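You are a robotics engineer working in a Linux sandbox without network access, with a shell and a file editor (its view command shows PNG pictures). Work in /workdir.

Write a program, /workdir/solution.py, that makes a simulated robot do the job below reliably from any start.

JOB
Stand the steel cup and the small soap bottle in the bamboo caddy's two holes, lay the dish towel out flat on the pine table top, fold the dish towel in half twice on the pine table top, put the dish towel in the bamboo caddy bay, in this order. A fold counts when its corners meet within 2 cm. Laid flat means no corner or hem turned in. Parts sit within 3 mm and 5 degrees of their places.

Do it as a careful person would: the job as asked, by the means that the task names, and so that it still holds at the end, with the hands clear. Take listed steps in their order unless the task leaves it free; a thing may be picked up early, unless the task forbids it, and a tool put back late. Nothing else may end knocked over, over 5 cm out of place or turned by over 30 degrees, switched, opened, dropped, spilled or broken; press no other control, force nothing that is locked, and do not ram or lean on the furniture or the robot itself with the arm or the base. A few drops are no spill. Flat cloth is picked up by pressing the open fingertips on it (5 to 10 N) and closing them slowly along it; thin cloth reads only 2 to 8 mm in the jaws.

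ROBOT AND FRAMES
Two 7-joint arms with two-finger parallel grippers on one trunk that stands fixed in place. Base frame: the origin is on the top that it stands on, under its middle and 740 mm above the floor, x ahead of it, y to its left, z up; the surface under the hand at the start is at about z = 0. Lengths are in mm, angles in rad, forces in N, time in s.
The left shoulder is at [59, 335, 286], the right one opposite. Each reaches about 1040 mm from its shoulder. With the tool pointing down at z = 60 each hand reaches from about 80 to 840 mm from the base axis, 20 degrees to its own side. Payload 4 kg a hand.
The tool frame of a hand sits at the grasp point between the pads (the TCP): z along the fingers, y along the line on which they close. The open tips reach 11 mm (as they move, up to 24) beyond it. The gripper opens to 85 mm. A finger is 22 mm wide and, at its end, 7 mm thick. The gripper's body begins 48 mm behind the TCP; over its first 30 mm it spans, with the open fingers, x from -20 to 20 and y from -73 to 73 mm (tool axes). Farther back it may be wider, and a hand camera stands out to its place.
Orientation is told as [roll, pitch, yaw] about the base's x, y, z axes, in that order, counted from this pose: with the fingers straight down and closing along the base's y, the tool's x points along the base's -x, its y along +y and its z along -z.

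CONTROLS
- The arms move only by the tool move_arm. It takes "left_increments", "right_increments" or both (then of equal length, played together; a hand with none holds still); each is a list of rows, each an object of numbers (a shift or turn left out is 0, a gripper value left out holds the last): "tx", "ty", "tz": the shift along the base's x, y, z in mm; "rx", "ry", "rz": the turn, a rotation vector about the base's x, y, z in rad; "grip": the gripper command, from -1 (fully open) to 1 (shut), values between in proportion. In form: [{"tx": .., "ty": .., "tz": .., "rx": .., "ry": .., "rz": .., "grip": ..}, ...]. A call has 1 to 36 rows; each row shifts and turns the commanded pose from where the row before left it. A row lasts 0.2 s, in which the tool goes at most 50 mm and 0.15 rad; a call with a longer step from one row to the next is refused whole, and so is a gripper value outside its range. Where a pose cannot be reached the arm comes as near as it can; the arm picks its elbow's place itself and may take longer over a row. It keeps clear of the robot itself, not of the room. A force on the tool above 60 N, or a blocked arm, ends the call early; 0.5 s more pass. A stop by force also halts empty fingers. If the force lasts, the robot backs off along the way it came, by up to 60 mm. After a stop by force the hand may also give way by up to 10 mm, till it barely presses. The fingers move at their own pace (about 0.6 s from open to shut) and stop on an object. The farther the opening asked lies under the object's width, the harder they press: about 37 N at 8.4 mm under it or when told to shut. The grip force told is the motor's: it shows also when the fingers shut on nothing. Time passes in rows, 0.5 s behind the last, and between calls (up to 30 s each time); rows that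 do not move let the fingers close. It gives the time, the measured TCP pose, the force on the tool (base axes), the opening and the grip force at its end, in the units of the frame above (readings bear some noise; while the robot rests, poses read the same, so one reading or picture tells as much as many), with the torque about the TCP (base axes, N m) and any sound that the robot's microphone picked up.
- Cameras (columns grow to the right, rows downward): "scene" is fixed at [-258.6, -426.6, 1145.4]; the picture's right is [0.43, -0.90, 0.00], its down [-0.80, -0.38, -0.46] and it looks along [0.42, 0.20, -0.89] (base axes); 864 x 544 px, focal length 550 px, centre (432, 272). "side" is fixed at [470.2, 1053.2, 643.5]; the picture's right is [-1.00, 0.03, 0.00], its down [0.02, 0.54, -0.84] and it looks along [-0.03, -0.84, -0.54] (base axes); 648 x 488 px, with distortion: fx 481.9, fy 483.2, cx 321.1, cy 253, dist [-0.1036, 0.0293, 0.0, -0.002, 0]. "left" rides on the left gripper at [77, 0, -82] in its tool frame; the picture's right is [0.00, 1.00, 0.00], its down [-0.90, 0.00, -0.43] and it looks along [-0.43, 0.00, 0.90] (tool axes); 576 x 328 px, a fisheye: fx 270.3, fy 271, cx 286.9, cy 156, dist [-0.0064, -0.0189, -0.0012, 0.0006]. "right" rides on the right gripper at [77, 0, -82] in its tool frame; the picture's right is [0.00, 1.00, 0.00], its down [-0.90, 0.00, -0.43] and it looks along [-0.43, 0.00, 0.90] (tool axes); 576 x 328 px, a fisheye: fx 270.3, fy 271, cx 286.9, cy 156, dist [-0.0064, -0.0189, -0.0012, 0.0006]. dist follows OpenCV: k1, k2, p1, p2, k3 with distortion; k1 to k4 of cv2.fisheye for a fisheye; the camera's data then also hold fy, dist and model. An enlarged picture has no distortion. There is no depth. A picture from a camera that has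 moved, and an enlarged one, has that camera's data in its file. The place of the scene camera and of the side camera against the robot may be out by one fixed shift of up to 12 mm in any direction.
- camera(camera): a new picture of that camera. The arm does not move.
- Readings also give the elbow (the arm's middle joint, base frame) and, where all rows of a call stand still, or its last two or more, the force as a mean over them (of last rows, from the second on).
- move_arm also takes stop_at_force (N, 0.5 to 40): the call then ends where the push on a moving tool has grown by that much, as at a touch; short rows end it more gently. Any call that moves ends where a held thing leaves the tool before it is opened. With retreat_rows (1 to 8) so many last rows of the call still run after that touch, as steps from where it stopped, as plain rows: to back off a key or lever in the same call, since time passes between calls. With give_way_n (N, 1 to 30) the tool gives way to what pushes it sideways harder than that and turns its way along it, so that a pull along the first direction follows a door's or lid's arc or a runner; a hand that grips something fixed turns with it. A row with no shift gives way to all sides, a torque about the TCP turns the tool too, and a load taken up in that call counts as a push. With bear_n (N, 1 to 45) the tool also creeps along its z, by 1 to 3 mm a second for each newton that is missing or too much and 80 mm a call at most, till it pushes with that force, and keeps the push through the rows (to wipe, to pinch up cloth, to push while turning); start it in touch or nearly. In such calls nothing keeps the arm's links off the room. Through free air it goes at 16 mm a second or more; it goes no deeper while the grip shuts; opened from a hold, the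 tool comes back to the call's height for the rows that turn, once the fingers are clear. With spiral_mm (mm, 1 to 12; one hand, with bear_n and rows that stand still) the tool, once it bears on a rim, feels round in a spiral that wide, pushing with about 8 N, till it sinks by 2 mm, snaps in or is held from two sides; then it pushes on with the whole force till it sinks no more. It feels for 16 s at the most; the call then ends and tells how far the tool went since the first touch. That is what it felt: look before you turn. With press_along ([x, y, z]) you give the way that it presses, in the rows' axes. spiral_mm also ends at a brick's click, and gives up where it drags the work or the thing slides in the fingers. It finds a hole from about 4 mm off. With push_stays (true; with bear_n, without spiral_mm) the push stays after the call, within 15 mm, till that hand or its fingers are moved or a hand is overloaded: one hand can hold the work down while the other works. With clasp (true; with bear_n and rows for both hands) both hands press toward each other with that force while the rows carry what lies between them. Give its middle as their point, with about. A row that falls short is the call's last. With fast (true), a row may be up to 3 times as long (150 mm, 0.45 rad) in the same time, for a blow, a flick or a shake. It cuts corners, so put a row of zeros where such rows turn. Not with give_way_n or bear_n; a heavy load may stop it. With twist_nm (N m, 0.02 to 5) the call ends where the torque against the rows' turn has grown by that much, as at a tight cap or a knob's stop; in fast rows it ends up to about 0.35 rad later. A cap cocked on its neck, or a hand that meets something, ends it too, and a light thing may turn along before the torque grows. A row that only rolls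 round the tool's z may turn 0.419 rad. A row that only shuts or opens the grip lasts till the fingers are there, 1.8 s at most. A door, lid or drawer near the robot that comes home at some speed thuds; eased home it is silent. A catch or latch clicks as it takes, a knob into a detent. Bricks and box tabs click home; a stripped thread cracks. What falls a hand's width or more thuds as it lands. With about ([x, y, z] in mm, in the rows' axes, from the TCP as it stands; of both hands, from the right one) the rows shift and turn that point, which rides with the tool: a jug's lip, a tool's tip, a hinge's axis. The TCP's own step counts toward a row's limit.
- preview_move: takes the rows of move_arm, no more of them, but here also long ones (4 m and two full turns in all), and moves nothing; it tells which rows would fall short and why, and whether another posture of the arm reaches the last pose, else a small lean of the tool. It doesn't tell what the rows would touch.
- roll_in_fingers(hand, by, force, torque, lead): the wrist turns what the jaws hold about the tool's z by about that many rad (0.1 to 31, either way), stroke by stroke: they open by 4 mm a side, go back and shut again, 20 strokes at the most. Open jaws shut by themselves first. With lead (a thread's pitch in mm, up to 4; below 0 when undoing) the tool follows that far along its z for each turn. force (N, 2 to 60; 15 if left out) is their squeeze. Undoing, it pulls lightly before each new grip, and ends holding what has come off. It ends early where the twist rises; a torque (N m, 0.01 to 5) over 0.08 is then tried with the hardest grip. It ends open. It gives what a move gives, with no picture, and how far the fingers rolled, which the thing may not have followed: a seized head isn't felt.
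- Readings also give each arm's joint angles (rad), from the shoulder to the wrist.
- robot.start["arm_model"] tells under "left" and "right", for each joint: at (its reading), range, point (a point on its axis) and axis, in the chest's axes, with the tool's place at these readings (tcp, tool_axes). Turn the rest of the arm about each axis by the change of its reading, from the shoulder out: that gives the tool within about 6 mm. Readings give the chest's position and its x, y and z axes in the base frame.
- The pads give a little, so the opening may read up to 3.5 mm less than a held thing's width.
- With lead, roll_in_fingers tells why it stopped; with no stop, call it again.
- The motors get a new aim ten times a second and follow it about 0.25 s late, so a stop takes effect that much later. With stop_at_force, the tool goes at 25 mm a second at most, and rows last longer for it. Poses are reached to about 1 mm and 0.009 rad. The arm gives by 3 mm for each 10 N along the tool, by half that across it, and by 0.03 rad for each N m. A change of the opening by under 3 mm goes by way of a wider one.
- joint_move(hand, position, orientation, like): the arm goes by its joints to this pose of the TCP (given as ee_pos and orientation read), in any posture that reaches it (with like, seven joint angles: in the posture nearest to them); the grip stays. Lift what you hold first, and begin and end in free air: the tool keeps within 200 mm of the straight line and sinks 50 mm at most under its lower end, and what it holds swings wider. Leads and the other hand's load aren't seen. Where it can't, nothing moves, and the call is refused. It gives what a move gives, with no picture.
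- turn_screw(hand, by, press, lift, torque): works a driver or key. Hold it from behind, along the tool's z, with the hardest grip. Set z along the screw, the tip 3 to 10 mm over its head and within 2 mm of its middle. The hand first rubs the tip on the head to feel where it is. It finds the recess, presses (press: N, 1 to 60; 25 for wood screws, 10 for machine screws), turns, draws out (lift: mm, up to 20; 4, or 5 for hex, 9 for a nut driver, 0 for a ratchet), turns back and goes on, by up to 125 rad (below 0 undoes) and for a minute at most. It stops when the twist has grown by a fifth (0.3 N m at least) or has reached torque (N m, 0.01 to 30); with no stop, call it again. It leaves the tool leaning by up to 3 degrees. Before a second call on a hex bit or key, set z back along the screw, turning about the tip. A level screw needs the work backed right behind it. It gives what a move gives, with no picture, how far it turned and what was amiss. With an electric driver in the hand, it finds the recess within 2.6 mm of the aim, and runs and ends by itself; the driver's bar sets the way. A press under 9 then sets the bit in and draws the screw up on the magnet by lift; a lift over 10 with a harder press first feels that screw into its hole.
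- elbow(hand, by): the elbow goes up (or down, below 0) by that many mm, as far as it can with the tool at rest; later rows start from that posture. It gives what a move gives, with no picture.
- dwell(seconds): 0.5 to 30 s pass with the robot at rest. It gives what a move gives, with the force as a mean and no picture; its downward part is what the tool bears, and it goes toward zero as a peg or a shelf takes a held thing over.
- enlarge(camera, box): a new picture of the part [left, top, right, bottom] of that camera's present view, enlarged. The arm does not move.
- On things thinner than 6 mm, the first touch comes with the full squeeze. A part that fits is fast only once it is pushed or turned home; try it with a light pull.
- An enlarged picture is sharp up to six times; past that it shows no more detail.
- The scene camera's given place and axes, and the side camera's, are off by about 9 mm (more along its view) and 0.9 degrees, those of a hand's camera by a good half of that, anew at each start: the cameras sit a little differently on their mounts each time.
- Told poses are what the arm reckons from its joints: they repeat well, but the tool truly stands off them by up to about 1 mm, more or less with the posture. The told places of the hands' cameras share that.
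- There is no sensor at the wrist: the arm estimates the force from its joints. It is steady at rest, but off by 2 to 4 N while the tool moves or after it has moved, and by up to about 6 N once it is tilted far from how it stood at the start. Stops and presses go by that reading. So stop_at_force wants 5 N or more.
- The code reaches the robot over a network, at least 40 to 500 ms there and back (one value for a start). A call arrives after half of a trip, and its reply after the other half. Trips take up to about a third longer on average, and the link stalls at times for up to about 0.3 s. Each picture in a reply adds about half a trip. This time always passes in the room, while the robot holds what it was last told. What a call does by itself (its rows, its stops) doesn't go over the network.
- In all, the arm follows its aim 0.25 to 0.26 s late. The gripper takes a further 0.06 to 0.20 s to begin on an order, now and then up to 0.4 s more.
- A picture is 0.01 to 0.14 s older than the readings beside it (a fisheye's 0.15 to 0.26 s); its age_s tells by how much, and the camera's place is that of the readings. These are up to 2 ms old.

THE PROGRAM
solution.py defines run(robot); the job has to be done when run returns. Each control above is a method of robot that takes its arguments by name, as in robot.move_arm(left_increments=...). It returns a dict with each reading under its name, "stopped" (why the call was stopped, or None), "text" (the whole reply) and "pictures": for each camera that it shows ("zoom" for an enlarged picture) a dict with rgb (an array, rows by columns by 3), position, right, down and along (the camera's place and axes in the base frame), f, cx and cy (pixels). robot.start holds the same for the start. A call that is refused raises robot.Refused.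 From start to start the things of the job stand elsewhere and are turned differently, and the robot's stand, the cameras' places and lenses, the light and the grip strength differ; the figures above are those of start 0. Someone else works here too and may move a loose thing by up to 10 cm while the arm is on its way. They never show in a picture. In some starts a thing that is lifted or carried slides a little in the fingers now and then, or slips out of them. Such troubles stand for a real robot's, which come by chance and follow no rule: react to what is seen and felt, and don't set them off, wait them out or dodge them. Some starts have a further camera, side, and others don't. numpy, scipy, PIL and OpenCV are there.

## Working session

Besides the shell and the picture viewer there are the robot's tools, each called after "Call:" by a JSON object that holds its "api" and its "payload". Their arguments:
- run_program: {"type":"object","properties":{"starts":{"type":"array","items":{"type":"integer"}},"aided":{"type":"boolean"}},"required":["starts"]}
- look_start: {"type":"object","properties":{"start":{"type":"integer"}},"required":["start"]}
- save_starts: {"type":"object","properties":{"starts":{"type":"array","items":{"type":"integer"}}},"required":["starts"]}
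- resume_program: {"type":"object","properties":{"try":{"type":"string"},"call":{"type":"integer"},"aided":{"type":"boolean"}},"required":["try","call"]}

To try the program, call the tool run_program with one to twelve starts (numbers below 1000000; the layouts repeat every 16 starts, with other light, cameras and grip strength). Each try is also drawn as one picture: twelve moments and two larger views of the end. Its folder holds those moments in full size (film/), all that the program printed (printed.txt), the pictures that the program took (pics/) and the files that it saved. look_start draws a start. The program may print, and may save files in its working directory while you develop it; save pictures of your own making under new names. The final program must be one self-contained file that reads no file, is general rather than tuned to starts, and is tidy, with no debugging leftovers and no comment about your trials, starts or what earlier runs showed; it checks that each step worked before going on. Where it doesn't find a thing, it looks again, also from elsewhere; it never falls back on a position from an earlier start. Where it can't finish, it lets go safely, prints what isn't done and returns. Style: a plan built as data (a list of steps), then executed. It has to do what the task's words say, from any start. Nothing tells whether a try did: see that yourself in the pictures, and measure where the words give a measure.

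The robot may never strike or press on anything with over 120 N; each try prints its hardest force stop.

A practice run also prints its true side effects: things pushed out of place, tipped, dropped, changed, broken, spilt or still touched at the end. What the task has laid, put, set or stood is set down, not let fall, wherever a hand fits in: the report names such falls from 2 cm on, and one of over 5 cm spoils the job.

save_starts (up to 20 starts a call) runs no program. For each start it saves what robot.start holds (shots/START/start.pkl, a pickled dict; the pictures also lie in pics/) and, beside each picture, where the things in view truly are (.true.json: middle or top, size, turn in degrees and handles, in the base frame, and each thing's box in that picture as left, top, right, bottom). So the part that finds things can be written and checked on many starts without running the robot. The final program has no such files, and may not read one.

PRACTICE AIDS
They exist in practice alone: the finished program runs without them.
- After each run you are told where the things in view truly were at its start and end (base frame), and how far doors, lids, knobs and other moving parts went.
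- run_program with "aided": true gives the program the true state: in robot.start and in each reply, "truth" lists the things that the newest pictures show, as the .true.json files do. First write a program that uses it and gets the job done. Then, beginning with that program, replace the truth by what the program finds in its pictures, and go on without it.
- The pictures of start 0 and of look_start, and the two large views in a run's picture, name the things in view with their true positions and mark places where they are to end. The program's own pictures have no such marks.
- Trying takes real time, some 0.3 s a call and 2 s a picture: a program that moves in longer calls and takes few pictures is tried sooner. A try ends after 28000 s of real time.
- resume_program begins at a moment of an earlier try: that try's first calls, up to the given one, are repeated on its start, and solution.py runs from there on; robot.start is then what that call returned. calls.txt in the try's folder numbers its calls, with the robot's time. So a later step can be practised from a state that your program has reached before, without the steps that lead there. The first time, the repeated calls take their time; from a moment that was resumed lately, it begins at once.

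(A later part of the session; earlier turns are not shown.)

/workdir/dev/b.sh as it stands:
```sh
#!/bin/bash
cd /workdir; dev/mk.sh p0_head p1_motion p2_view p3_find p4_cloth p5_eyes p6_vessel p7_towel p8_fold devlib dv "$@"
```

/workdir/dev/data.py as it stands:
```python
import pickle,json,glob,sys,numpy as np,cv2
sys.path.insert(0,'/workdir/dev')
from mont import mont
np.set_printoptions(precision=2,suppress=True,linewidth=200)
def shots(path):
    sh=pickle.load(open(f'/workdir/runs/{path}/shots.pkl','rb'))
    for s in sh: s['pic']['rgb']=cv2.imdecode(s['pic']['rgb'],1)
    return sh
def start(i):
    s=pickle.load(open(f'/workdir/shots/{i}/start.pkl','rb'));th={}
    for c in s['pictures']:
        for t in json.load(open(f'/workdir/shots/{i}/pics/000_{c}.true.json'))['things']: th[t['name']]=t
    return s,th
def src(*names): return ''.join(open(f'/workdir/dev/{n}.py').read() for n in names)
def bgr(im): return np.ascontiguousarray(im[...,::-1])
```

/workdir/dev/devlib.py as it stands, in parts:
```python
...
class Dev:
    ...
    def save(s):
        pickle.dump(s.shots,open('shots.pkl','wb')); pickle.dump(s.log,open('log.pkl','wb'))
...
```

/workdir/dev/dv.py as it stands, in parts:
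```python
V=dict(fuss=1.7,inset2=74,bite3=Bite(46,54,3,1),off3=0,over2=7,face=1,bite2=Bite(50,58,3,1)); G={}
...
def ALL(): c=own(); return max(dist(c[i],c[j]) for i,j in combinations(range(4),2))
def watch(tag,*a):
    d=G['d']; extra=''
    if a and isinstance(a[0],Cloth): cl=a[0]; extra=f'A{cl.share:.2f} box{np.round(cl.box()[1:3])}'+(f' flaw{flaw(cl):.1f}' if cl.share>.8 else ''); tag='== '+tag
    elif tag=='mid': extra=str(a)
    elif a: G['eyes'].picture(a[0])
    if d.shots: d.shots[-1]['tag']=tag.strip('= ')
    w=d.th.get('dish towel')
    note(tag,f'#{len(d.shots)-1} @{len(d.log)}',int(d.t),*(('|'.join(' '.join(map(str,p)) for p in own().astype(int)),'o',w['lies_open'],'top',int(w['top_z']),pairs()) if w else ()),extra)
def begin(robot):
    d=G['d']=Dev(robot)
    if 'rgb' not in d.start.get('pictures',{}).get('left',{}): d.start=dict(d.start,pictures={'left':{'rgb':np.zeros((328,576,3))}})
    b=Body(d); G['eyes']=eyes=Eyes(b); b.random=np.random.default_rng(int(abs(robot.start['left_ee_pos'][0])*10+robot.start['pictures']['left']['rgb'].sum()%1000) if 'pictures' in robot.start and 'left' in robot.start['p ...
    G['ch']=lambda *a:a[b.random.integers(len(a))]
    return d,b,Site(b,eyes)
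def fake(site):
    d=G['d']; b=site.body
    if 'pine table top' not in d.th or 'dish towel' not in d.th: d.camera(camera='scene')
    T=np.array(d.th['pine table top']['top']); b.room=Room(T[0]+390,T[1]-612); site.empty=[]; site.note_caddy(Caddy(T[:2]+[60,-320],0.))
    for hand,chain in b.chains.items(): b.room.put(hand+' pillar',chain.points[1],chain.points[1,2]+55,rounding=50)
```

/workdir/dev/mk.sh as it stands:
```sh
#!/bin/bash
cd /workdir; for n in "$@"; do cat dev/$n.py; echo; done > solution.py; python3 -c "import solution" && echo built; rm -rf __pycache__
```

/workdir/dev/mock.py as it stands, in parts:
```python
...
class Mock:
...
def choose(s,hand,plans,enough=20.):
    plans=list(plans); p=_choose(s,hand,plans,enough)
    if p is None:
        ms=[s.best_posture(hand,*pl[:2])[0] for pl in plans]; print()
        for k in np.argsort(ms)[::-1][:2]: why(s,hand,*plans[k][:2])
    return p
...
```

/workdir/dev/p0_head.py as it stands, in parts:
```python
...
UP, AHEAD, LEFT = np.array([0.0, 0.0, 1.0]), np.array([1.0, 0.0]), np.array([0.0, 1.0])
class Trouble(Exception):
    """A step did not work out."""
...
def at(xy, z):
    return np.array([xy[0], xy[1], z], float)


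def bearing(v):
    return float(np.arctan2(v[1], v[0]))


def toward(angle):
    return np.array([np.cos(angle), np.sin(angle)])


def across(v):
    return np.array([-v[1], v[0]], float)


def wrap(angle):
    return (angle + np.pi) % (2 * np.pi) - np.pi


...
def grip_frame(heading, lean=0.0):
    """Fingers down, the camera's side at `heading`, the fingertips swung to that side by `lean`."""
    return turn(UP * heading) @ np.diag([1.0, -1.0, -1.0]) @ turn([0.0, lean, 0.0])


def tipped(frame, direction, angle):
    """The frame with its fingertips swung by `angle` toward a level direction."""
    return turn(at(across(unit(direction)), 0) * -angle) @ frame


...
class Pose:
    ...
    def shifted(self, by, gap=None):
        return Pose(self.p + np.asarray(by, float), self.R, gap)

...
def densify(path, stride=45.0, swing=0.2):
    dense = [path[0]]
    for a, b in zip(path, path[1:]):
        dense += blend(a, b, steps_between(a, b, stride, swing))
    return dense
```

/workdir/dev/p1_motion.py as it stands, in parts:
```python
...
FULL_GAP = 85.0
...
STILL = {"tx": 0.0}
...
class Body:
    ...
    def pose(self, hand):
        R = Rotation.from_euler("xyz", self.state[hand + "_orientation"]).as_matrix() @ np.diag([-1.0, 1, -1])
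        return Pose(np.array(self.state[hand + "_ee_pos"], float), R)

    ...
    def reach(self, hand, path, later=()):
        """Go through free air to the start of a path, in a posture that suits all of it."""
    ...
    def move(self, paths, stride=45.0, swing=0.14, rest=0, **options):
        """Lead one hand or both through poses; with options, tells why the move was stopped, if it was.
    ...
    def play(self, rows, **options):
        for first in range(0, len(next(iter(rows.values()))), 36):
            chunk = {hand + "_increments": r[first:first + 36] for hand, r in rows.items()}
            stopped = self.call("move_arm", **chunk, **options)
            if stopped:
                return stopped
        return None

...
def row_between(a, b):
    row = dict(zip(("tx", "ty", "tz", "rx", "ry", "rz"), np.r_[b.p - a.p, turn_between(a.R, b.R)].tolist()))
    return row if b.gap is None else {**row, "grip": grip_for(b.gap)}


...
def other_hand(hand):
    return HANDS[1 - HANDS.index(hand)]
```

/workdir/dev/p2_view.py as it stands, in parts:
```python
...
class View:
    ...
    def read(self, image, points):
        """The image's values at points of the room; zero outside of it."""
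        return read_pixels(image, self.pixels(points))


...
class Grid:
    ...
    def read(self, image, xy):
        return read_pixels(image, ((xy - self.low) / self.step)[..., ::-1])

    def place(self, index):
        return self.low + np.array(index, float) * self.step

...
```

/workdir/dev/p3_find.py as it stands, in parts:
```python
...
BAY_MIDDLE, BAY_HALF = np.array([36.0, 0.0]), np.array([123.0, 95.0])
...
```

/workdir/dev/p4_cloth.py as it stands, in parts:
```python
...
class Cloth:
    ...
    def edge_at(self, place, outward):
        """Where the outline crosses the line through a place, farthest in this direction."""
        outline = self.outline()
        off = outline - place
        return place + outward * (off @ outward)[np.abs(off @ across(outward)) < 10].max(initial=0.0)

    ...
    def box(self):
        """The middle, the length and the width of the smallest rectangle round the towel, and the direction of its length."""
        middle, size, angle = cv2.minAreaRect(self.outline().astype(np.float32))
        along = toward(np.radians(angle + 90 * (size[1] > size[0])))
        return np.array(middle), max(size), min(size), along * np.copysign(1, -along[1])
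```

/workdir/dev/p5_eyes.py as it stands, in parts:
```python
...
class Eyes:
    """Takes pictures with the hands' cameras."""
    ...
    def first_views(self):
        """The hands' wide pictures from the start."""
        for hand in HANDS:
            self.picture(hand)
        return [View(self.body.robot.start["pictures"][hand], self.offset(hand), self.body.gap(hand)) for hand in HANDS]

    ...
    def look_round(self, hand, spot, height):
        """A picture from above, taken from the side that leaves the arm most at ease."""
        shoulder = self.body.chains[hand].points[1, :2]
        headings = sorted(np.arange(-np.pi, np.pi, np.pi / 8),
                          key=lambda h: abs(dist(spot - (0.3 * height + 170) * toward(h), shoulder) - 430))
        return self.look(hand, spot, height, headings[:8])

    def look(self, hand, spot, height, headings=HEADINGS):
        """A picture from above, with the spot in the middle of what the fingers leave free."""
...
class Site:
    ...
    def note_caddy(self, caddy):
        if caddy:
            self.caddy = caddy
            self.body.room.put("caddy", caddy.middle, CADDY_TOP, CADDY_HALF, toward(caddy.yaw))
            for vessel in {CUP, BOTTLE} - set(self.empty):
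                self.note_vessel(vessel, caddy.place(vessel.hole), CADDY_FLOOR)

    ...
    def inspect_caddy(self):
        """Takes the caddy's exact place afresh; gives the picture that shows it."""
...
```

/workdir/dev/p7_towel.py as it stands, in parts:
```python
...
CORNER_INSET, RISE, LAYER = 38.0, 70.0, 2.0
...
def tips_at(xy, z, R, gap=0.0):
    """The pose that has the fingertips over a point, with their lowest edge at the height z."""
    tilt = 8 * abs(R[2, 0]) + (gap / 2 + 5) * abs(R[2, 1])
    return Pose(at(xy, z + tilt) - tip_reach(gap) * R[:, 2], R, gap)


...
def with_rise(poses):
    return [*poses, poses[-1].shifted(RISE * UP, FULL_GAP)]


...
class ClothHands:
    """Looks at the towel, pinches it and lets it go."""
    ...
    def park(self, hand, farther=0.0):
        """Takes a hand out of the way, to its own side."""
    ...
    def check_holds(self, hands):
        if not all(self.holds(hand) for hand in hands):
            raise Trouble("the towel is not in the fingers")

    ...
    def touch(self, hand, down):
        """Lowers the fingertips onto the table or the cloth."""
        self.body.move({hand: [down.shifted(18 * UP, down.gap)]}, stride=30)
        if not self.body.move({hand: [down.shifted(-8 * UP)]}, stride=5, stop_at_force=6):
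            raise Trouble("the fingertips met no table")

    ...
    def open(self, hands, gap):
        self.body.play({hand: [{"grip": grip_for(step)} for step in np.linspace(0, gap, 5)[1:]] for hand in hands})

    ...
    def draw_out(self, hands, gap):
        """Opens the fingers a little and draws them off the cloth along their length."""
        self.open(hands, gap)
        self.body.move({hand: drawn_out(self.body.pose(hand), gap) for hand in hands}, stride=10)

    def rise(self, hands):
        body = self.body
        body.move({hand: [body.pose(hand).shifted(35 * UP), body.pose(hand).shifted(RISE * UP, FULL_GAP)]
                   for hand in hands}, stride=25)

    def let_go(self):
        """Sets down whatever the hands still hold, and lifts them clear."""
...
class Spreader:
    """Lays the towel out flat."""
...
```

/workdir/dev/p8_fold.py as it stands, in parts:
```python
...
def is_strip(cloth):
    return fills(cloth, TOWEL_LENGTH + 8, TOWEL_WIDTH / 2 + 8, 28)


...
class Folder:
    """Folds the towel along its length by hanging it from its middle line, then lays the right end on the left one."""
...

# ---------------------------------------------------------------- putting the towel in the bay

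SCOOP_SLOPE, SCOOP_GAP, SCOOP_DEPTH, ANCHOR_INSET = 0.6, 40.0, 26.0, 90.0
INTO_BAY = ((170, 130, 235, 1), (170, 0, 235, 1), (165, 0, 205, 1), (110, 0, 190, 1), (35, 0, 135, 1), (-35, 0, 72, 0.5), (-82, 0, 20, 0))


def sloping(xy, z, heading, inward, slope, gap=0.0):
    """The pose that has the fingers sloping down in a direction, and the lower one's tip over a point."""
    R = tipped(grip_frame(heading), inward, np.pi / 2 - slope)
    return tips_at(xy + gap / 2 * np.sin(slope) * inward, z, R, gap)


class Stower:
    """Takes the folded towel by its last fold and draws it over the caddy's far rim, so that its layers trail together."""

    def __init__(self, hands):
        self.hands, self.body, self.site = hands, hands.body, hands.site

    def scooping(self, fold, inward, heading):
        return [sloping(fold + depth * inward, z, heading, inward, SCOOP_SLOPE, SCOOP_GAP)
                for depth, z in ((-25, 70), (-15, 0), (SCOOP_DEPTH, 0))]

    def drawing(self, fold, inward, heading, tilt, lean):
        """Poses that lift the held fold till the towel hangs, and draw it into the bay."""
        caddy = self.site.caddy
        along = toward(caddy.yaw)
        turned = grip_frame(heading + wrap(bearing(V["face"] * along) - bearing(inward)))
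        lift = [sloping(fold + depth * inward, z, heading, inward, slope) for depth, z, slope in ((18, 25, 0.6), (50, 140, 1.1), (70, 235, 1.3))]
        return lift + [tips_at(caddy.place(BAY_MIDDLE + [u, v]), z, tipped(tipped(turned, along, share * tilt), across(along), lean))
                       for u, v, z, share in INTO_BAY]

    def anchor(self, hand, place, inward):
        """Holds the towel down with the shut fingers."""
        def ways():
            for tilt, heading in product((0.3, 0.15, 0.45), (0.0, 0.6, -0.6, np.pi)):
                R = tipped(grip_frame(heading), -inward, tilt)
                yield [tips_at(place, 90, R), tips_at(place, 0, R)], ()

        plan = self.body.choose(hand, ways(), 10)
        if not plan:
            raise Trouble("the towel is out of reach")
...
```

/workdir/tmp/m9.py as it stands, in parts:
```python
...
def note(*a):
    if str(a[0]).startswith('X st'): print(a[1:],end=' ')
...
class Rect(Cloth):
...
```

```bash
cd /workdir && cp dev/p8_fold.py dev/p8_v7.py && python - <<'EOF'
s=open('dev/p8_fold.py').read()
i=s.index('# ---------------------------------------------------------------- putting the towel')
s=s[:i]+'''# ---------------------------------------------------------------- putting the towel in the bay

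TWIST_GAP, SCOOP_SLOPE, SCOOP_GAP, SCOOP_DEPTH, ANCHOR_INSET = 80.0, 0.6, 40.0, 30.0, 90.0
INTO_BAY = ((200, 52, 0.6), (80, 60, 0.7), (10, 60, 0.9), (-45, 52, 1.1), (-58, 36, 1.15), (-52, 16, 1.1))


def sloping(xy, z, heading, inward, slope, gap=0.0):
    """The pose that has the fingers sloping down in a direction, and the lower one's tip over a point."""
    R = tipped(grip_frame(heading), inward, np.pi / 2 - slope)
    return tips_at(xy + gap / 2 * np.sin(slope) * inward, z, R, gap)


class Stower:
    """Turns the folded towel to lie like the bay, takes it by its folded side and draws it over the caddy's rim."""

    def __init__(self, hands):
        self.hands, self.body, self.site = hands, hands.body, hands.site

    def turn_round(self):
        """Turns the folded towel on the table, under the open fingertips, so that its folded side faces the caddy."""
        hands, body, hand = self.hands, self.body, "left"
        middle, _, _, along = hands.survey().box()
        caddy = self.site.caddy
        spin, goal = wrap(caddy.yaw - bearing(along)), caddy.place(BAY_MIDDLE + [0, 400])

        def ways():
            for heading in sorted(np.arange(-np.pi, np.pi, np.pi / 4) + bearing(along), key=lambda h: abs(wrap(h + spin / 2))):
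                press = [tips_at(middle + k * (goal - middle), 4 * LAYER, grip_frame(heading + k * spin), TWIST_GAP)
                         for k in (0, 0.5, 1)]
                yield [press[0].shifted(RISE * UP, FULL_GAP), press[0]], with_rise(press[1:])

        hands.park(other_hand(hand))
        plan = body.choose(hand, ways(), 12)
        if not plan:
            raise Trouble("the folded towel is out of reach")
        body.reach(hand, *plan)
        turning = densify([plan[0][1], *plan[1][:2]], 8, 0.07)
        hands.touch(hand, plan[0][1].shifted(-4 * LAYER * UP, TWIST_GAP))
        body.play({hand: [STILL] * 2 + [{**row_between(a, b), "tz": 0.0} for a, b in zip(turning, turning[1:])]}, bear_n=6)
        hands.spot = goal
        hands.rise([hand])

    def scooping(self, fold, inward, heading):
        return [sloping(fold + depth * inward, z, heading, inward, SCOOP_SLOPE, SCOOP_GAP)
                for depth, z in ((-25, 70), (-15, 0), (V["scoop"], 0))]

    def drawing(self, inward, heading):
        """Poses that take the held fold over the rim and lay it down in the bay."""
        caddy = self.site.caddy
        back = across(toward(caddy.yaw))
        heading += wrap(bearing(back) - bearing(inward))
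        return [sloping(caddy.place(BAY_MIDDLE + [0, v]), z, heading, back, slope) for v, z, slope in INTO_BAY]

    def anchor(self, hand, place, inward):
        """Holds the towel down with the shut fingers."""
        def ways():
            for tilt, heading in product((0.3, 0.15, 0.45), (0.0, 0.6, -0.6, np.pi)):
                R = tipped(grip_frame(heading), -inward, tilt)
                yield [tips_at(place, 90, R), tips_at(place, 0, R)], ()

        plan = self.body.choose(hand, ways(), 10)
        if not plan:
            raise Trouble("the towel is out of reach")
        self.body.reach(hand, plan[0])
        self.hands.touch(hand, plan[0][1])

    def scoop(self, hand, fold, inward, heading):
        """Slides the lower finger under the fold and closes the upper one on it."""
        body = self.body
        _, down, under = self.scooping(fold, inward, heading)
        self.hands.touch(hand, down)
        lift = (body.pose(hand).p[2] + 0.8 - down.p[2]) * UP
        body.move({hand: [down.shifted(lift), under.shifted(lift)]}, stride=3, rest=1)
        watch("under", hand)  # dev
        body.move({hand: [sloping(fold + V["scoop"] * inward, 3, heading, inward, SCOOP_SLOPE, gap).shifted(lift, gap)
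                          for gap in np.linspace(SCOOP_GAP, 0, 7)[1:]]}, rest=3)
        note("scooped", body.gap(hand))  # dev
        self.hands.check_holds([hand])

    def stow(self):
        hands, body, hand = self.hands, self.body, "right"
        hands.park("left")
        self.site.inspect_caddy()
        cloth = hands.survey()
        middle, _, _, along = cloth.box()
        inward = across(along * np.sign(along @ AHEAD))
        fold = cloth.edge_at(middle, -inward)
        body.target = "caddy"
        hands.park(hand)
        self.anchor("left", fold + ANCHOR_INSET * inward, inward)
        headings = sorted(wrap(bearing(inward) + np.array([-0.5, 0.5]) * np.pi), key=abs)
        plan = body.choose(hand, ((self.scooping(fold, inward, heading)[:1],
                                   self.scooping(fold, inward, heading)[1:] + self.drawing(inward, heading), heading)
                                  for heading in headings), 8)
        if not plan:
            raise Trouble("the towel's fold is out of reach")
        body.reach(hand, *plan[:2])
        self.scoop(hand, fold, inward, plan[2])
        watch("grip3", hand)  # dev
        hands.rise(["left"])
        path = self.drawing(inward, plan[2])
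        body.move({hand: [body.pose(hand).shifted(at(-15 * inward, 20)), *path[:2]]}, stride=12)
        watch("rim", hand)  # dev
        hands.check_holds([hand])
        body.move({hand: path[2:]}, stride=9, rest=1)
        watch("in", hand)  # dev
        hands.draw_out([hand], 20)
        body.target, hands.spot = None, self.site.caddy.place(BAY_MIDDLE)
'''
open('dev/p8_fold.py','w').write(s)
EOF
grep -n "def box" -A14 dev/p4_cloth.py; cat dev/p4_cloth.py | head -120
cat > dev/e38.py <<'EOF'
def run(robot):
    d,b,site=begin(robot); fake(site); t=ClothHands(site); S,F=Spreader(t),Folder(t); W=Stower(t); ch=G['ch']
    def attempt(f,n,*a):
        for k in range(n):
            try: f(*a); return True
            except Trouble as e: note('TROUBLE',f.__name__,e); t.let_go()
    try:
        G['eyes'].first_views(); _s=t.survey; cap=[340]
        def survey(*a):
            if d.t>cap[0]: raise TimeoutError
            return _s(*a)
        t.survey=survey
        V.update(inset2=62,scoop=ch(26,34)); note({k:V[k] for k in 'scoop'.split()})
        if attempt(S.spread,1):
            cap[0]=9999
            if attempt(F.once,2):
                watch('fold1',t.survey())
                if is_strip(t.survey()) and attempt(F.twice,2):
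                    watch('fold2',t.survey())
                    if ALL()<80 and attempt(W.turn_round,1):
                        watch('turned',t.survey())
                        if attempt(W.stow,1): watch('stow',t.survey())
    except (Trouble,TimeoutError) as e: note('END',e)
    finally: d.save()
EOF
sed -i 's/face=1,/face=1,scoop=30,/' dev/dv.py; dev/b.sh e38; head -5 dev/mock.py
```

```text
172:    def box(self):
173-        """The middle, the length and the width of the smallest rectangle round the towel, and the direction of its length."""
174-        middle, size, angle = cv2.minAreaRect(self.outline().astype(np.float32))
175-        along = toward(np.radians(angle + 90 * (size[1] > size[0])))
176-        return np.array(middle), max(size), min(size), along * np.copysign(1, -along[1])
# ---------------------------------------------------------------- seeing the towel

TOWEL_LENGTH, TOWEL_WIDTH = 411.0, 291.0
STRIPE_INSETS, STRIPE_HALF, STRIPE_PITCH = (21.0, 34.0), 7.0, 59.0


@dataclass
class Corner:
    """A corner of the towel; `long` and `short` run along its hems, and `blunt` of its point is missing."""
    p: np.ndarray
    long: np.ndarray
    short: np.ndarray
    score: float = 0.0
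    blunt: float = 0.0
    sharp: float = 0.0


class Cloth:
    """The towel as seen from above: maps of where it is, and of its white stripes."""

    def __init__(self, views, room, z=2.0):
        self.grid = grid = Grid((60, room.right), (room.back + 12, room.right + 1260), 1.5)
        cover, white, core, weight = np.zeros((4,) + grid.xy.shape[:2], np.float32)
        for view in views:
            yellow, strength, _ = tints(view.rgb)
            free = view.read(cv2.erode(view.free(), np.ones((5, 5)), borderValue=0), grid.level(z))
            free = (free > 0.99) * np.maximum(-unit(grid.level(z) - view.position)[..., 2], 0) ** 4
            free = (free / np.maximum(view.position[2], 50) ** 2).astype(np.float32)
            pale = ramp(strength, 0.75, 0.45)
            yellow = yellow + 0.15 * ramp(blur(view.rgb[..., 1], 0.8), 215, 240)
            cover += free * view.read(ramp(yellow - 0.02 - 0.16 * ramp(strength, 0.45, 1.1), -0.04, 0.08), grid.level(z))
            white += free * view.read(pale, grid.level(z))
            core += free * view.read(ramp(yellow, 0.25, 0.35) * (1 - pale), grid.level(z))
            weight += free
        self.seen = (weight > 0).astype(np.float32)
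        cover, white, core = (layer / np.maximum(weight, 1e-12) for layer in (cover, white, core))
        core = ndimage.binary_opening(core > 0.5, np.ones((3, 3)))
        between = cv2.morphologyEx(core.astype(np.uint8), cv2.MORPH_CLOSE, (disc(12, grid.step) > 0).astype(np.uint8))
        cover = np.maximum(cover, between * (white > 0.3))
        near = cv2.distanceTransform((~core).astype(np.uint8), cv2.DIST_L2, 3) * grid.step < 18
        labels, count = ndimage.label(ndimage.binary_opening((cover > 0.5) & near, np.ones((3, 3))))
        sizes = np.bincount(labels[core], minlength=count + 1)[1:]
        self.mask = ndimage.binary_fill_holes(labels == 1 + np.argmax(sizes)) if count else labels > 0
        self.area = self.mask.sum() * grid.step ** 2
        self.share = self.area / (TOWEL_LENGTH * TOWEL_WIDTH)
        self.cover = np.where(ndimage.binary_erosion(self.mask, iterations=2), 1,
                              cover * ndimage.binary_dilation(self.mask, iterations=2)).astype(np.float32)
        self.white = white * self.cover

    def middle(self):
        return self.grid.xy[self.mask].mean(axis=0)

    def outline(self):
        contour = max(cv2.findContours(self.mask.astype(np.uint8), cv2.RETR_EXTERNAL, cv2.CHAIN_APPROX_NONE)[0], key=len)
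        return self.grid.place(contour[:, 0, ::-1])

    def cut_off(self):
        """The points of the outline beyond which nothing was seen."""
        outline = self.outline()
        inside = outline[:, 0] < self.grid.xy[-1, 0, 0] - 20
        return outline[inside & (self.grid.read(cv2.erode(self.seen, np.ones((7, 7))), outline) < 0.5)]

    def around(self, place, radius):
        return self.mask & (np.linalg.norm(self.grid.xy - place, axis=-1) < radius)

    def grain(self, region):
        """The direction in which the stripes mostly run in a region."""
        inside = region & ndimage.binary_erosion(self.mask, iterations=3)
        along_x, along_y = (slope[inside] for slope in np.gradient(blur(self.white, 1.5)))
        return across(toward(np.angle(((along_x + 1j * along_y) ** 2).sum()) / 2))

    def tips(self):
        """The pointed places of the outline, each taken for a corner."""
        outline, tips = self.outline(), []
        crowd = self.grid.read(cv2.filter2D(self.cover, -1, disc(24, self.grid.step)), outline)
        pointed = (crowd < 0.42) & (crowd <= ndimage.minimum_filter1d(crowd, 25, mode="wrap"))
        for tip, share in sorted(zip(outline[pointed], crowd[pointed]), key=lambda pair: pair[1]):
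            if all(dist(tip, other.p) > 25 for other in tips):
                near = self.around(tip, 50)
                inward, long = self.grid.xy[near].mean(axis=0) - tip, self.grain(near)
                long, short = (np.copysign(1, way @ inward) * way for way in (long, across(long)))
                corner = self.squared(tip, long, short)
                tips.append(corner if dist(corner.p, tip) < 25 else Corner(tip, long, short))
                tips[-1].sharp = float(0.42 - share)
        return tips

    def hems(self):
        """Pairs of tips, the left one first, each with a merit that tells how like the ends of a long hem they look."""
        found = []
        for pair in combinations(sorted(self.tips(), key=lambda tip: -tip.p[1]), 2):
            span = pair[1].p - pair[0].p
            excess, ends = np.linalg.norm(span) - TOWEL_LENGTH - 10, []
            merit = -max(excess / 17, -excess / 150)
            for tip, long in zip(pair, (unit(span), -unit(span))):
                agrees = max(tip.long @ long, 0) ** 2
                merit += agrees * (1 + 3 * tip.score) + 3 * tip.sharp
                short = np.copysign(1, across(long) @ (tip.long + tip.short)) * across(long)
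                ends.append(tip if agrees > 0.75 else Corner(tip.p, long, short))
            if np.linalg.norm(span) > 220:
                found.append((merit, ends))
        return found

    def sides(self, way=-LEFT):
        """The four outermost tips, as two pairs that share a long side and run this way, the pair on its right first."""
        outline, long = self.outline(), self.grain(self.mask)
        long = long * np.copysign(1, long @ way)
        return [[self.squared(outline[np.argmin(outline @ (along + short))], along, short) for along in (long, -long)]
                for short in (across(long), -across(long))]

    def squared(self, tip, long, short):
        """The corner in which the two edges beside a tip meet, scored by the stripes next to it."""
        outline, lines = self.outline(), []
        off = outline - tip
        for along, aside in ((long, short), (short, long)):
            points = outline[(off @ along > 24) & (off @ along < 85) & (np.abs(off @ aside) < 0.5 * (off @ along) + 8)]
            if len(points) >= 10:
                line = cv2.fitLine(points.astype(np.float32), cv2.DIST_HUBER, 0, 0.01, 0.01)[:, 0].astype(float)
                lines.append((line[2:], line[:2] * np.sign(line[:2] @ along)))
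        if len(lines) < 2 or abs(lines[0][1] @ lines[1][1]) > 0.6:
            return Corner(tip, long, short)
built
import sys; sys.path.insert(0,'/workdir/dev')
from data import *
exec(open('/workdir/solution.py').read())
class Mock:
    class Refused(Exception): pass
```

```bash
cd /workdir && sed -i 's/wrap(caddy.yaw - bearing(along))/wrap(caddy.yaw + np.pi - bearing(along))/' dev/p8_fold.py && dev/b.sh e38 && cat > tmp/m12.py <<'EOF'
exec(open('/workdir/tmp/m9.py').read().split('for i,sg in')[0])
for i in map(int,sys.argv[1:]):
    m=Mock(i); d,b,site=begin(m); fake(site); t=ClothHands(site); H=t.home; Cloth=lambda *a:None; site.inspect_caddy=lambda:site.eyes.look_round('right',site.caddy.place((-110,0)),280); Eyes.picture=lambda s,h:None
    site.empty=[]; site.note_caddy(site.caddy); P=site.caddy.place(BAY_MIDDLE+[0,400])
    def at_(lo,hi,ax):
        def sv():
            t.cloth=Rect(b.room,lo,hi,ax); sp=t.cloth.middle(); t.park('right'); t.eyes.look('left',sp,410); return t.cloth
        t.survey=sv
    F=Folder(t); W=Stower(t); print('layout',i,H,end=' ')
    for name,f,lo,hi,ax in (('turn',W.turn_round,H+[125,0],H+[275,210],0),('stow',W.stow,P-[105,76],P+[105,76],1)):
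        at_(lo,hi,ax); t0=m.t; s0=m.swings; c0=time.time()
        try: r=f(); print(name,round(m.t-t0),m.swings-s0,f'cpu{time.time()-c0:.0f}',end=' | ',flush=True)
        except Trouble as e: print(name,"TROUBLE",e); break
    print()
EOF
(python tmp/m12.py 0 1 4 > tmp/o1 2>&1 &  python tmp/m12.py 7 9 12 > tmp/o2 2>&1; wait); cat tmp/o1 tmp/o2 | tail -20
```

```text
built
layout 0 [320.   23.5] turn 35 5 cpu1 | stow 68 5 cpu1 | 
layout 1 [320.   0.] turn 20 0 cpu0 | stow 64 6 cpu1 | 
layout 4 [317.  123.5] turn 47 7 cpu1 | stow 61 5 cpu1 | 
layout 7 [267.   23.5] turn 21 1 cpu0 | stow 106 17 cpu2 | 
layout 9 [317.   0.] turn 27 3 cpu0 | stow 60 4 cpu1 | 
layout 12 [320.  123.5] turn 35 5 cpu1 | stow 57 4 cpu1 | 
```

Call:
{"api": "run_program", "payload": {"starts": [273,274,275,276,277,278,280,281,282,284,286,288], "aided": true}}

```text
start 273: the program ran to its end; ended at 365 s after 157 calls; force stops 0; side effects: none; picture: runs/046_start273/film.png
truly, at the start (base frame, mm): steel brush cup middle [255.0, -636.0, 43.0], turned -173.0 degrees; small soap bottle middle [391.0, -652.0, 59.0], turned 114.0 degrees; dish towel middle [516.0, 309.0, 19.0], its own corners [[417.0, 399.0, 6.0], [515.0, 321.0, 1.0], [626.0, 209.0, 2.0], [508.0, 268.0, 6.0]], 24% lying open; pine table top top [348.0, -125.0, 0.0], turned -90.0 degrees; bamboo caddy bay top [444.0, -445.0, 6.0], turned -90.0 degrees; bamboo caddy middle [408.0, -445.0, 20.0], turned -90.0 degrees
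truly, at the end (base frame, mm): steel brush cup middle [255.0, -636.0, 43.0], turned -173.0 degrees; small soap bottle middle [391.0, -652.0, 59.0], turned 114.0 degrees; dish towel middle [429.0, -402.0, 16.0], its own corners [[393.0, -251.0, 1.0], [387.0, -257.0, 3.0], [544.0, -386.0, 7.0], [535.0, -392.0, 14.0]], 35% lying open; pine table top top [348.0, -125.0, 0.0], turned -90.0 degrees; bamboo caddy bay top [444.0, -445.0, 6.0], turned -90.0 degrees; bamboo caddy middle [408.0, -445.0, 20.0], turned -90.0 degrees

start 274: the program ran to its end; ended at 366 s after 167 calls; force stops 0; side effects: none; picture: runs/046_start274/film.png
truly, at the start (base frame, mm): steel brush cup middle [405.0, -625.0, 43.0], turned -160.0 degrees; small soap bottle middle [73.0, -646.0, 59.0], turned 32.0 degrees; dish towel middle [489.0, 345.0, 28.0], its own corners [[371.0, 369.0, 2.0], [468.0, 346.0, 1.0], [609.0, 317.0, 2.0], [500.0, 234.0, 1.0]], 20% lying open; pine table top top [348.0, -125.0, 0.0], turned -90.0 degrees; bamboo caddy bay top [444.0, -445.0, 6.0], turned -90.0 degrees; bamboo caddy middle [408.0, -445.0, 20.0], turned -90.0 degrees
truly, at the end (base frame, mm): steel brush cup middle [405.0, -625.0, 43.0], turned -160.0 degrees; small soap bottle middle [73.0, -646.0, 59.0], turned 32.0 degrees; dish towel middle [444.0, -400.0, 17.0], its own corners [[410.0, -243.0, 1.0], [406.0, -249.0, 9.0], [554.0, -394.0, 7.0], [539.0, -394.0, 13.0]], 35% lying open; pine table top top [348.0, -125.0, 0.0], turned -90.0 degrees; bamboo caddy bay top [444.0, -445.0, 6.0], turned -90.0 degrees; bamboo caddy middle [408.0, -445.0, 20.0], turned -90.0 degrees

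start 275: the program ran to its end; ended at 351 s after 157 calls; force stops 0; side effects: none; picture: runs/046_start275/film.png
truly, at the start (base frame, mm): steel brush cup middle [450.0, -506.0, 43.0], turned 35.0 degrees; small soap bottle middle [264.0, -549.0, 59.0], turned -79.0 degrees; dish towel middle [429.0, 356.0, 21.0], its own corners [[301.0, 362.0, 6.0], [411.0, 359.0, 1.0], [559.0, 358.0, 4.0], [456.0, 241.0, 1.0]], 23% lying open; pine table top top [348.0, -25.0, 0.0], turned -90.0 degrees; bamboo caddy bay top [444.0, -345.0, 6.0], turned -90.0 degrees; bamboo caddy middle [408.0, -345.0, 20.0], turned -90.0 degrees
truly, at the end (base frame, mm): steel brush cup middle [452.0, -477.0, 28.0], turned 4.0 degrees; small soap bottle middle [264.0, -549.0, 59.0], turned -79.0 degrees; dish towel middle [395.0, -103.0, 22.0], its own corners [[328.0, -15.0, 1.0], [327.0, -11.0, 8.0], [516.0, -82.0, 7.0], [504.0, -81.0, 9.0]], 21% lying open; pine table top top [348.0, -25.0, 0.0], turned -90.0 degrees; bamboo caddy bay top [433.0, -179.0, 6.0], turned -87.0 degrees; bamboo caddy middle [396.0, -180.0, 20.0], turned -87.0 degrees

start 276: the program ran to its end; ended at 314 s after 139 calls; force stops 0; side effects: none; picture: runs/046_start276/film.png
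truly, at the start (base frame, mm): steel brush cup middle [207.0, -421.0, 43.0], turned 118.0 degrees; small soap bottle middle [376.0, -436.0, 59.0], turned 106.0 degrees; dish towel middle [361.0, 504.0, 26.0], its own corners [[234.0, 499.0, 4.0], [341.0, 495.0, 1.0], [491.0, 505.0, 13.0], [338.0, 408.0, 1.0]], 24% lying open; pine table top top [298.0, 75.0, 0.0], turned -90.0 degrees; bamboo caddy bay top [394.0, -245.0, 6.0], turned -90.0 degrees; bamboo caddy middle [358.0, -245.0, 20.0], turned -90.0 degrees
truly, at the end (base frame, mm): steel brush cup middle [207.0, -421.0, 43.0], turned 118.0 degrees; small soap bottle middle [376.0, -436.0, 59.0], turned 106.0 degrees; dish towel middle [517.0, 220.0, 5.0], its own corners [[454.0, 340.0, 1.0], [453.0, 339.0, 3.0], [471.0, 339.0, 5.0], [491.0, 136.0, 2.0]], 30% lying open; pine table top top [298.0, 75.0, 0.0], turned -90.0 degrees; bamboo caddy bay top [394.0, -245.0, 6.0], turned -90.0 degrees; bamboo caddy middle [358.0, -245.0, 20.0], turned -90.0 degrees

start 277: the program ran to its end; ended at 382 s after 166 calls; force stops 0; side effects: none; picture: runs/046_start277/film.png
truly, at the start (base frame, mm): steel brush cup middle [511.0, -624.0, 43.0], turned -83.0 degrees; small soap bottle middle [326.0, -639.0, 59.0], turned 171.0 degrees; dish towel middle [491.0, 305.0, 20.0], its own corners [[368.0, 355.0, 2.0], [486.0, 304.0, 1.0], [605.0, 238.0, 3.0], [468.0, 216.0, 1.0]], 22% lying open; pine table top top [348.0, -125.0, 0.0], turned -90.0 degrees; bamboo caddy bay top [444.0, -445.0, 6.0], turned -90.0 degrees; bamboo caddy middle [408.0, -445.0, 20.0], turned -90.0 degrees
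truly, at the end (base frame, mm): steel brush cup middle [511.0, -624.0, 43.0], turned -83.0 degrees; small soap bottle middle [326.0, -639.0, 59.0], turned 171.0 degrees; dish towel middle [441.0, -452.0, 12.0], its own corners [[529.0, -378.0, 7.0], [537.0, -386.0, 14.0], [547.0, -388.0, 15.0], [537.0, -389.0, 16.0]], 25% lying open; pine table top top [348.0, -125.0, 0.0], turned -90.0 degrees; bamboo caddy bay top [444.0, -445.0, 6.0], turned -90.0 degrees; bamboo caddy middle [408.0, -445.0, 20.0], turned -90.0 degrees

start 278: the program ran to its end; ended at 364 s after 171 calls; force stops 0; side effects: none; picture: runs/046_start278/film.png
truly, at the start (base frame, mm): steel brush cup middle [312.0, -553.0, 43.0], turned 96.0 degrees; small soap bottle middle [421.0, -520.0, 59.0], turned 16.0 degrees; dish towel middle [428.0, 367.0, 25.0], its own corners [[299.0, 347.0, 6.0], [418.0, 357.0, 1.0], [559.0, 350.0, 2.0], [409.0, 278.0, 1.0]], 23% lying open; pine table top top [348.0, -25.0, 0.0], turned -90.0 degrees; bamboo caddy bay top [444.0, -345.0, 6.0], turned -90.0 degrees; bamboo caddy middle [408.0, -345.0, 20.0], turned -90.0 degrees
truly, at the end (base frame, mm): steel brush cup middle [312.0, -553.0, 43.0], turned 96.0 degrees; small soap bottle middle [421.0, -520.0, 59.0], turned 16.0 degrees; dish towel middle [443.0, -352.0, 11.0], its own corners [[541.0, -281.0, 7.0], [540.0, -287.0, 16.0], [561.0, -305.0, 7.0], [544.0, -296.0, 14.0]], 28% lying open; pine table top top [348.0, -25.0, 0.0], turned -90.0 degrees; bamboo caddy bay top [445.0, -345.0, 6.0], turned -90.0 degrees; bamboo caddy middle [408.0, -345.0, 20.0], turned -90.0 degrees

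start 280: the program ran to its end; ended at 378 s after 156 calls; force stops 0; side effects: none; picture: runs/046_start280/film.png
truly, at the start (base frame, mm): steel brush cup middle [456.0, -514.0, 43.0], turned 96.0 degrees; small soap bottle middle [241.0, -541.0, 59.0], turned -60.0 degrees; dish towel middle [453.0, 336.0, 19.0], its own corners [[319.0, 374.0, 3.0], [437.0, 335.0, 2.0], [588.0, 300.0, 2.0], [407.0, 240.0, 2.0]], 26% lying open; pine table top top [348.0, -25.0, 0.0], turned -90.0 degrees; bamboo caddy bay top [444.0, -345.0, 6.0], turned -90.0 degrees; bamboo caddy middle [408.0, -345.0, 20.0], turned -90.0 degrees
truly, at the end (base frame, mm): steel brush cup middle [394.0, -476.0, 28.0], turned 13.0 degrees; small soap bottle middle [241.0, -541.0, 59.0], turned -60.0 degrees; dish towel middle [402.0, -91.0, 26.0], its own corners [[358.0, -1.0, 1.0], [357.0, -3.0, 11.0], [494.0, -34.0, 50.0], [471.0, -81.0, 47.0]], 21% lying open; pine table top top [348.0, -25.0, 0.0], turned -90.0 degrees; bamboo caddy bay top [443.0, -173.0, 6.0], turned -80.0 degrees; bamboo caddy middle [407.0, -180.0, 20.0], turned -80.0 degrees

start 281: the program ran to its end; ended at 440 s after 179 calls; force stops 0; side effects: none; picture: runs/046_start281/film.png
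truly, at the start (base frame, mm): steel brush cup middle [116.0, -709.0, 43.0], turned 132.0 degrees; small soap bottle middle [87.0, -630.0, 59.0], turned -88.0 degrees; dish towel middle [354.0, 263.0, 22.0], its own corners [[267.0, 357.0, 4.0], [348.0, 280.0, 1.0], [461.0, 167.0, 1.0], [325.0, 212.0, 1.0]], 22% lying open; pine table top top [298.0, -175.0, 0.0], turned -90.0 degrees; bamboo caddy bay top [394.0, -495.0, 6.0], turned -90.0 degrees; bamboo caddy middle [358.0, -495.0, 20.0], turned -90.0 degrees
truly, at the end (base frame, mm): steel brush cup middle [116.0, -709.0, 43.0], turned 132.0 degrees; small soap bottle middle [87.0, -630.0, 59.0], turned -88.0 degrees; dish towel middle [386.0, -430.0, 17.0], its own corners [[347.0, -268.0, 1.0], [344.0, -271.0, 7.0], [487.0, -408.0, 12.0], [467.0, -430.0, 12.0]], 36% lying open; pine table top top [298.0, -175.0, 0.0], turned -90.0 degrees; bamboo caddy bay top [394.0, -495.0, 6.0], turned -90.0 degrees; bamboo caddy middle [358.0, -495.0, 20.0], turned -90.0 degrees

start 282: the program ran to its end; ended at 200 s after 95 calls; force stops 0; side effects: none; picture: runs/046_start282/film.png
truly, at the start (base frame, mm): steel brush cup middle [411.0, -551.0, 43.0], turned -179.0 degrees; small soap bottle middle [249.0, -564.0, 59.0], turned -72.0 degrees; dish towel middle [500.0, 409.0, 20.0], its own corners [[367.0, 424.0, 4.0], [493.0, 410.0, 2.0], [641.0, 384.0, 4.0], [450.0, 324.0, 2.0]], 26% lying open; pine table top top [348.0, -25.0, 0.0], turned -90.0 degrees; bamboo caddy bay top [444.0, -345.0, 6.0], turned -90.0 degrees; bamboo caddy middle [408.0, -345.0, 20.0], turned -90.0 degrees
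truly, at the end (base frame, mm): steel brush cup middle [411.0, -551.0, 43.0], turned -179.0 degrees; small soap bottle middle [249.0, -564.0, 59.0], turned -72.0 degrees; dish towel middle [517.0, 130.0, 6.0], its own corners [[459.0, 246.0, 1.0], [459.0, 240.0, 7.0], [477.0, 260.0, 1.0], [454.0, 54.0, 18.0]], 30% lying open; pine table top top [348.0, -25.0, 0.0], turned -90.0 degrees; bamboo caddy bay top [444.0, -345.0, 6.0], turned -90.0 degrees; bamboo caddy middle [408.0, -345.0, 20.0], turned -90.0 degrees

start 284: the program ran to its end; ended at 444 s after 173 calls; force stops 0; side effects: none; picture: runs/046_start284/film.png
truly, at the start (base frame, mm): steel brush cup middle [400.0, -443.0, 43.0], turned -71.0 degrees; small soap bottle middle [196.0, -406.0, 59.0], turned 54.0 degrees; dish towel middle [541.0, 448.0, 26.0], its own corners [[407.0, 469.0, 5.0], [528.0, 453.0, 1.0], [681.0, 418.0, 2.0], [549.0, 363.0, 1.0]], 21% lying open; pine table top top [348.0, 75.0, 0.0], turned -90.0 degrees; bamboo caddy bay top [444.0, -245.0, 6.0], turned -90.0 degrees; bamboo caddy middle [408.0, -245.0, 20.0], turned -90.0 degrees
truly, at the end (base frame, mm): steel brush cup middle [400.0, -443.0, 43.0], turned -71.0 degrees; small soap bottle middle [196.0, -406.0, 59.0], turned 54.0 degrees; dish towel middle [441.0, -262.0, 14.0], its own corners [[529.0, -183.0, 7.0], [512.0, -190.0, 19.0], [559.0, -201.0, 9.0], [525.0, -203.0, 14.0]], 26% lying open; pine table top top [348.0, 75.0, 0.0], turned -90.0 degrees; bamboo caddy bay top [444.0, -245.0, 6.0], turned -90.0 degrees; bamboo caddy middle [408.0, -245.0, 20.0], turned -90.0 degrees

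start 286: the program ran to its end; ended at 371 s after 164 calls; force stops 0; side effects: none; picture: runs/046_start286/film.png
truly, at the start (base frame, mm): steel brush cup middle [190.0, -455.0, 43.0], turned -100.0 degrees; small soap bottle middle [418.0, -464.0, 59.0], turned -103.0 degrees; dish towel middle [415.0, 440.0, 26.0], its own corners [[283.0, 442.0, 3.0], [406.0, 467.0, 1.0], [548.0, 437.0, 4.0], [418.0, 376.0, 4.0]], 20% lying open; pine table top top [348.0, 25.0, 0.0], turned -90.0 degrees; bamboo caddy bay top [444.0, -295.0, 6.0], turned -90.0 degrees; bamboo caddy middle [408.0, -295.0, 20.0], turned -90.0 degrees
truly, at the end (base frame, mm): steel brush cup middle [190.0, -455.0, 43.0], turned -100.0 degrees; small soap bottle middle [418.0, -464.0, 59.0], turned -103.0 degrees; dish towel middle [434.0, -254.0, 17.0], its own corners [[395.0, -100.0, 1.0], [393.0, -109.0, 16.0], [556.0, -252.0, 7.0], [546.0, -251.0, 11.0]], 36% lying open; pine table top top [348.0, 25.0, 0.0], turned -90.0 degrees; bamboo caddy bay top [444.0, -295.0, 6.0], turned -90.0 degrees; bamboo caddy middle [408.0, -295.0, 20.0], turned -90.0 degrees

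start 288: the program ran to its end; ended at 368 s after 166 calls; force stops 0; side effects: none; picture: runs/046_start288/film.png
truly, at the start (base frame, mm): steel brush cup middle [531.0, -520.0, 43.0], turned -88.0 degrees; small soap bottle middle [174.0, -535.0, 59.0], turned -99.0 degrees; dish towel middle [457.0, 392.0, 24.0], its own corners [[326.0, 427.0, 3.0], [436.0, 393.0, 2.0], [599.0, 332.0, 15.0], [430.0, 287.0, 1.0]], 24% lying open; pine table top top [348.0, -25.0, 0.0], turned -90.0 degrees; bamboo caddy bay top [444.0, -345.0, 6.0], turned -90.0 degrees; bamboo caddy middle [408.0, -345.0, 20.0], turned -90.0 degrees
truly, at the end (base frame, mm): steel brush cup middle [531.0, -520.0, 43.0], turned -88.0 degrees; small soap bottle middle [174.0, -535.0, 59.0], turned -99.0 degrees; dish towel middle [448.0, -340.0, 11.0], its own corners [[545.0, -294.0, 7.0], [545.0, -294.0, 9.0], [568.0, -290.0, 18.0], [566.0, -290.0, 19.0]], 27% lying open; pine table top top [348.0, -25.0, 0.0], turned -90.0 degrees; bamboo caddy bay top [445.0, -345.0, 6.0], turned -90.0 degrees; bamboo caddy middle [408.0, -345.0, 20.0], turned -90.0 degrees
```

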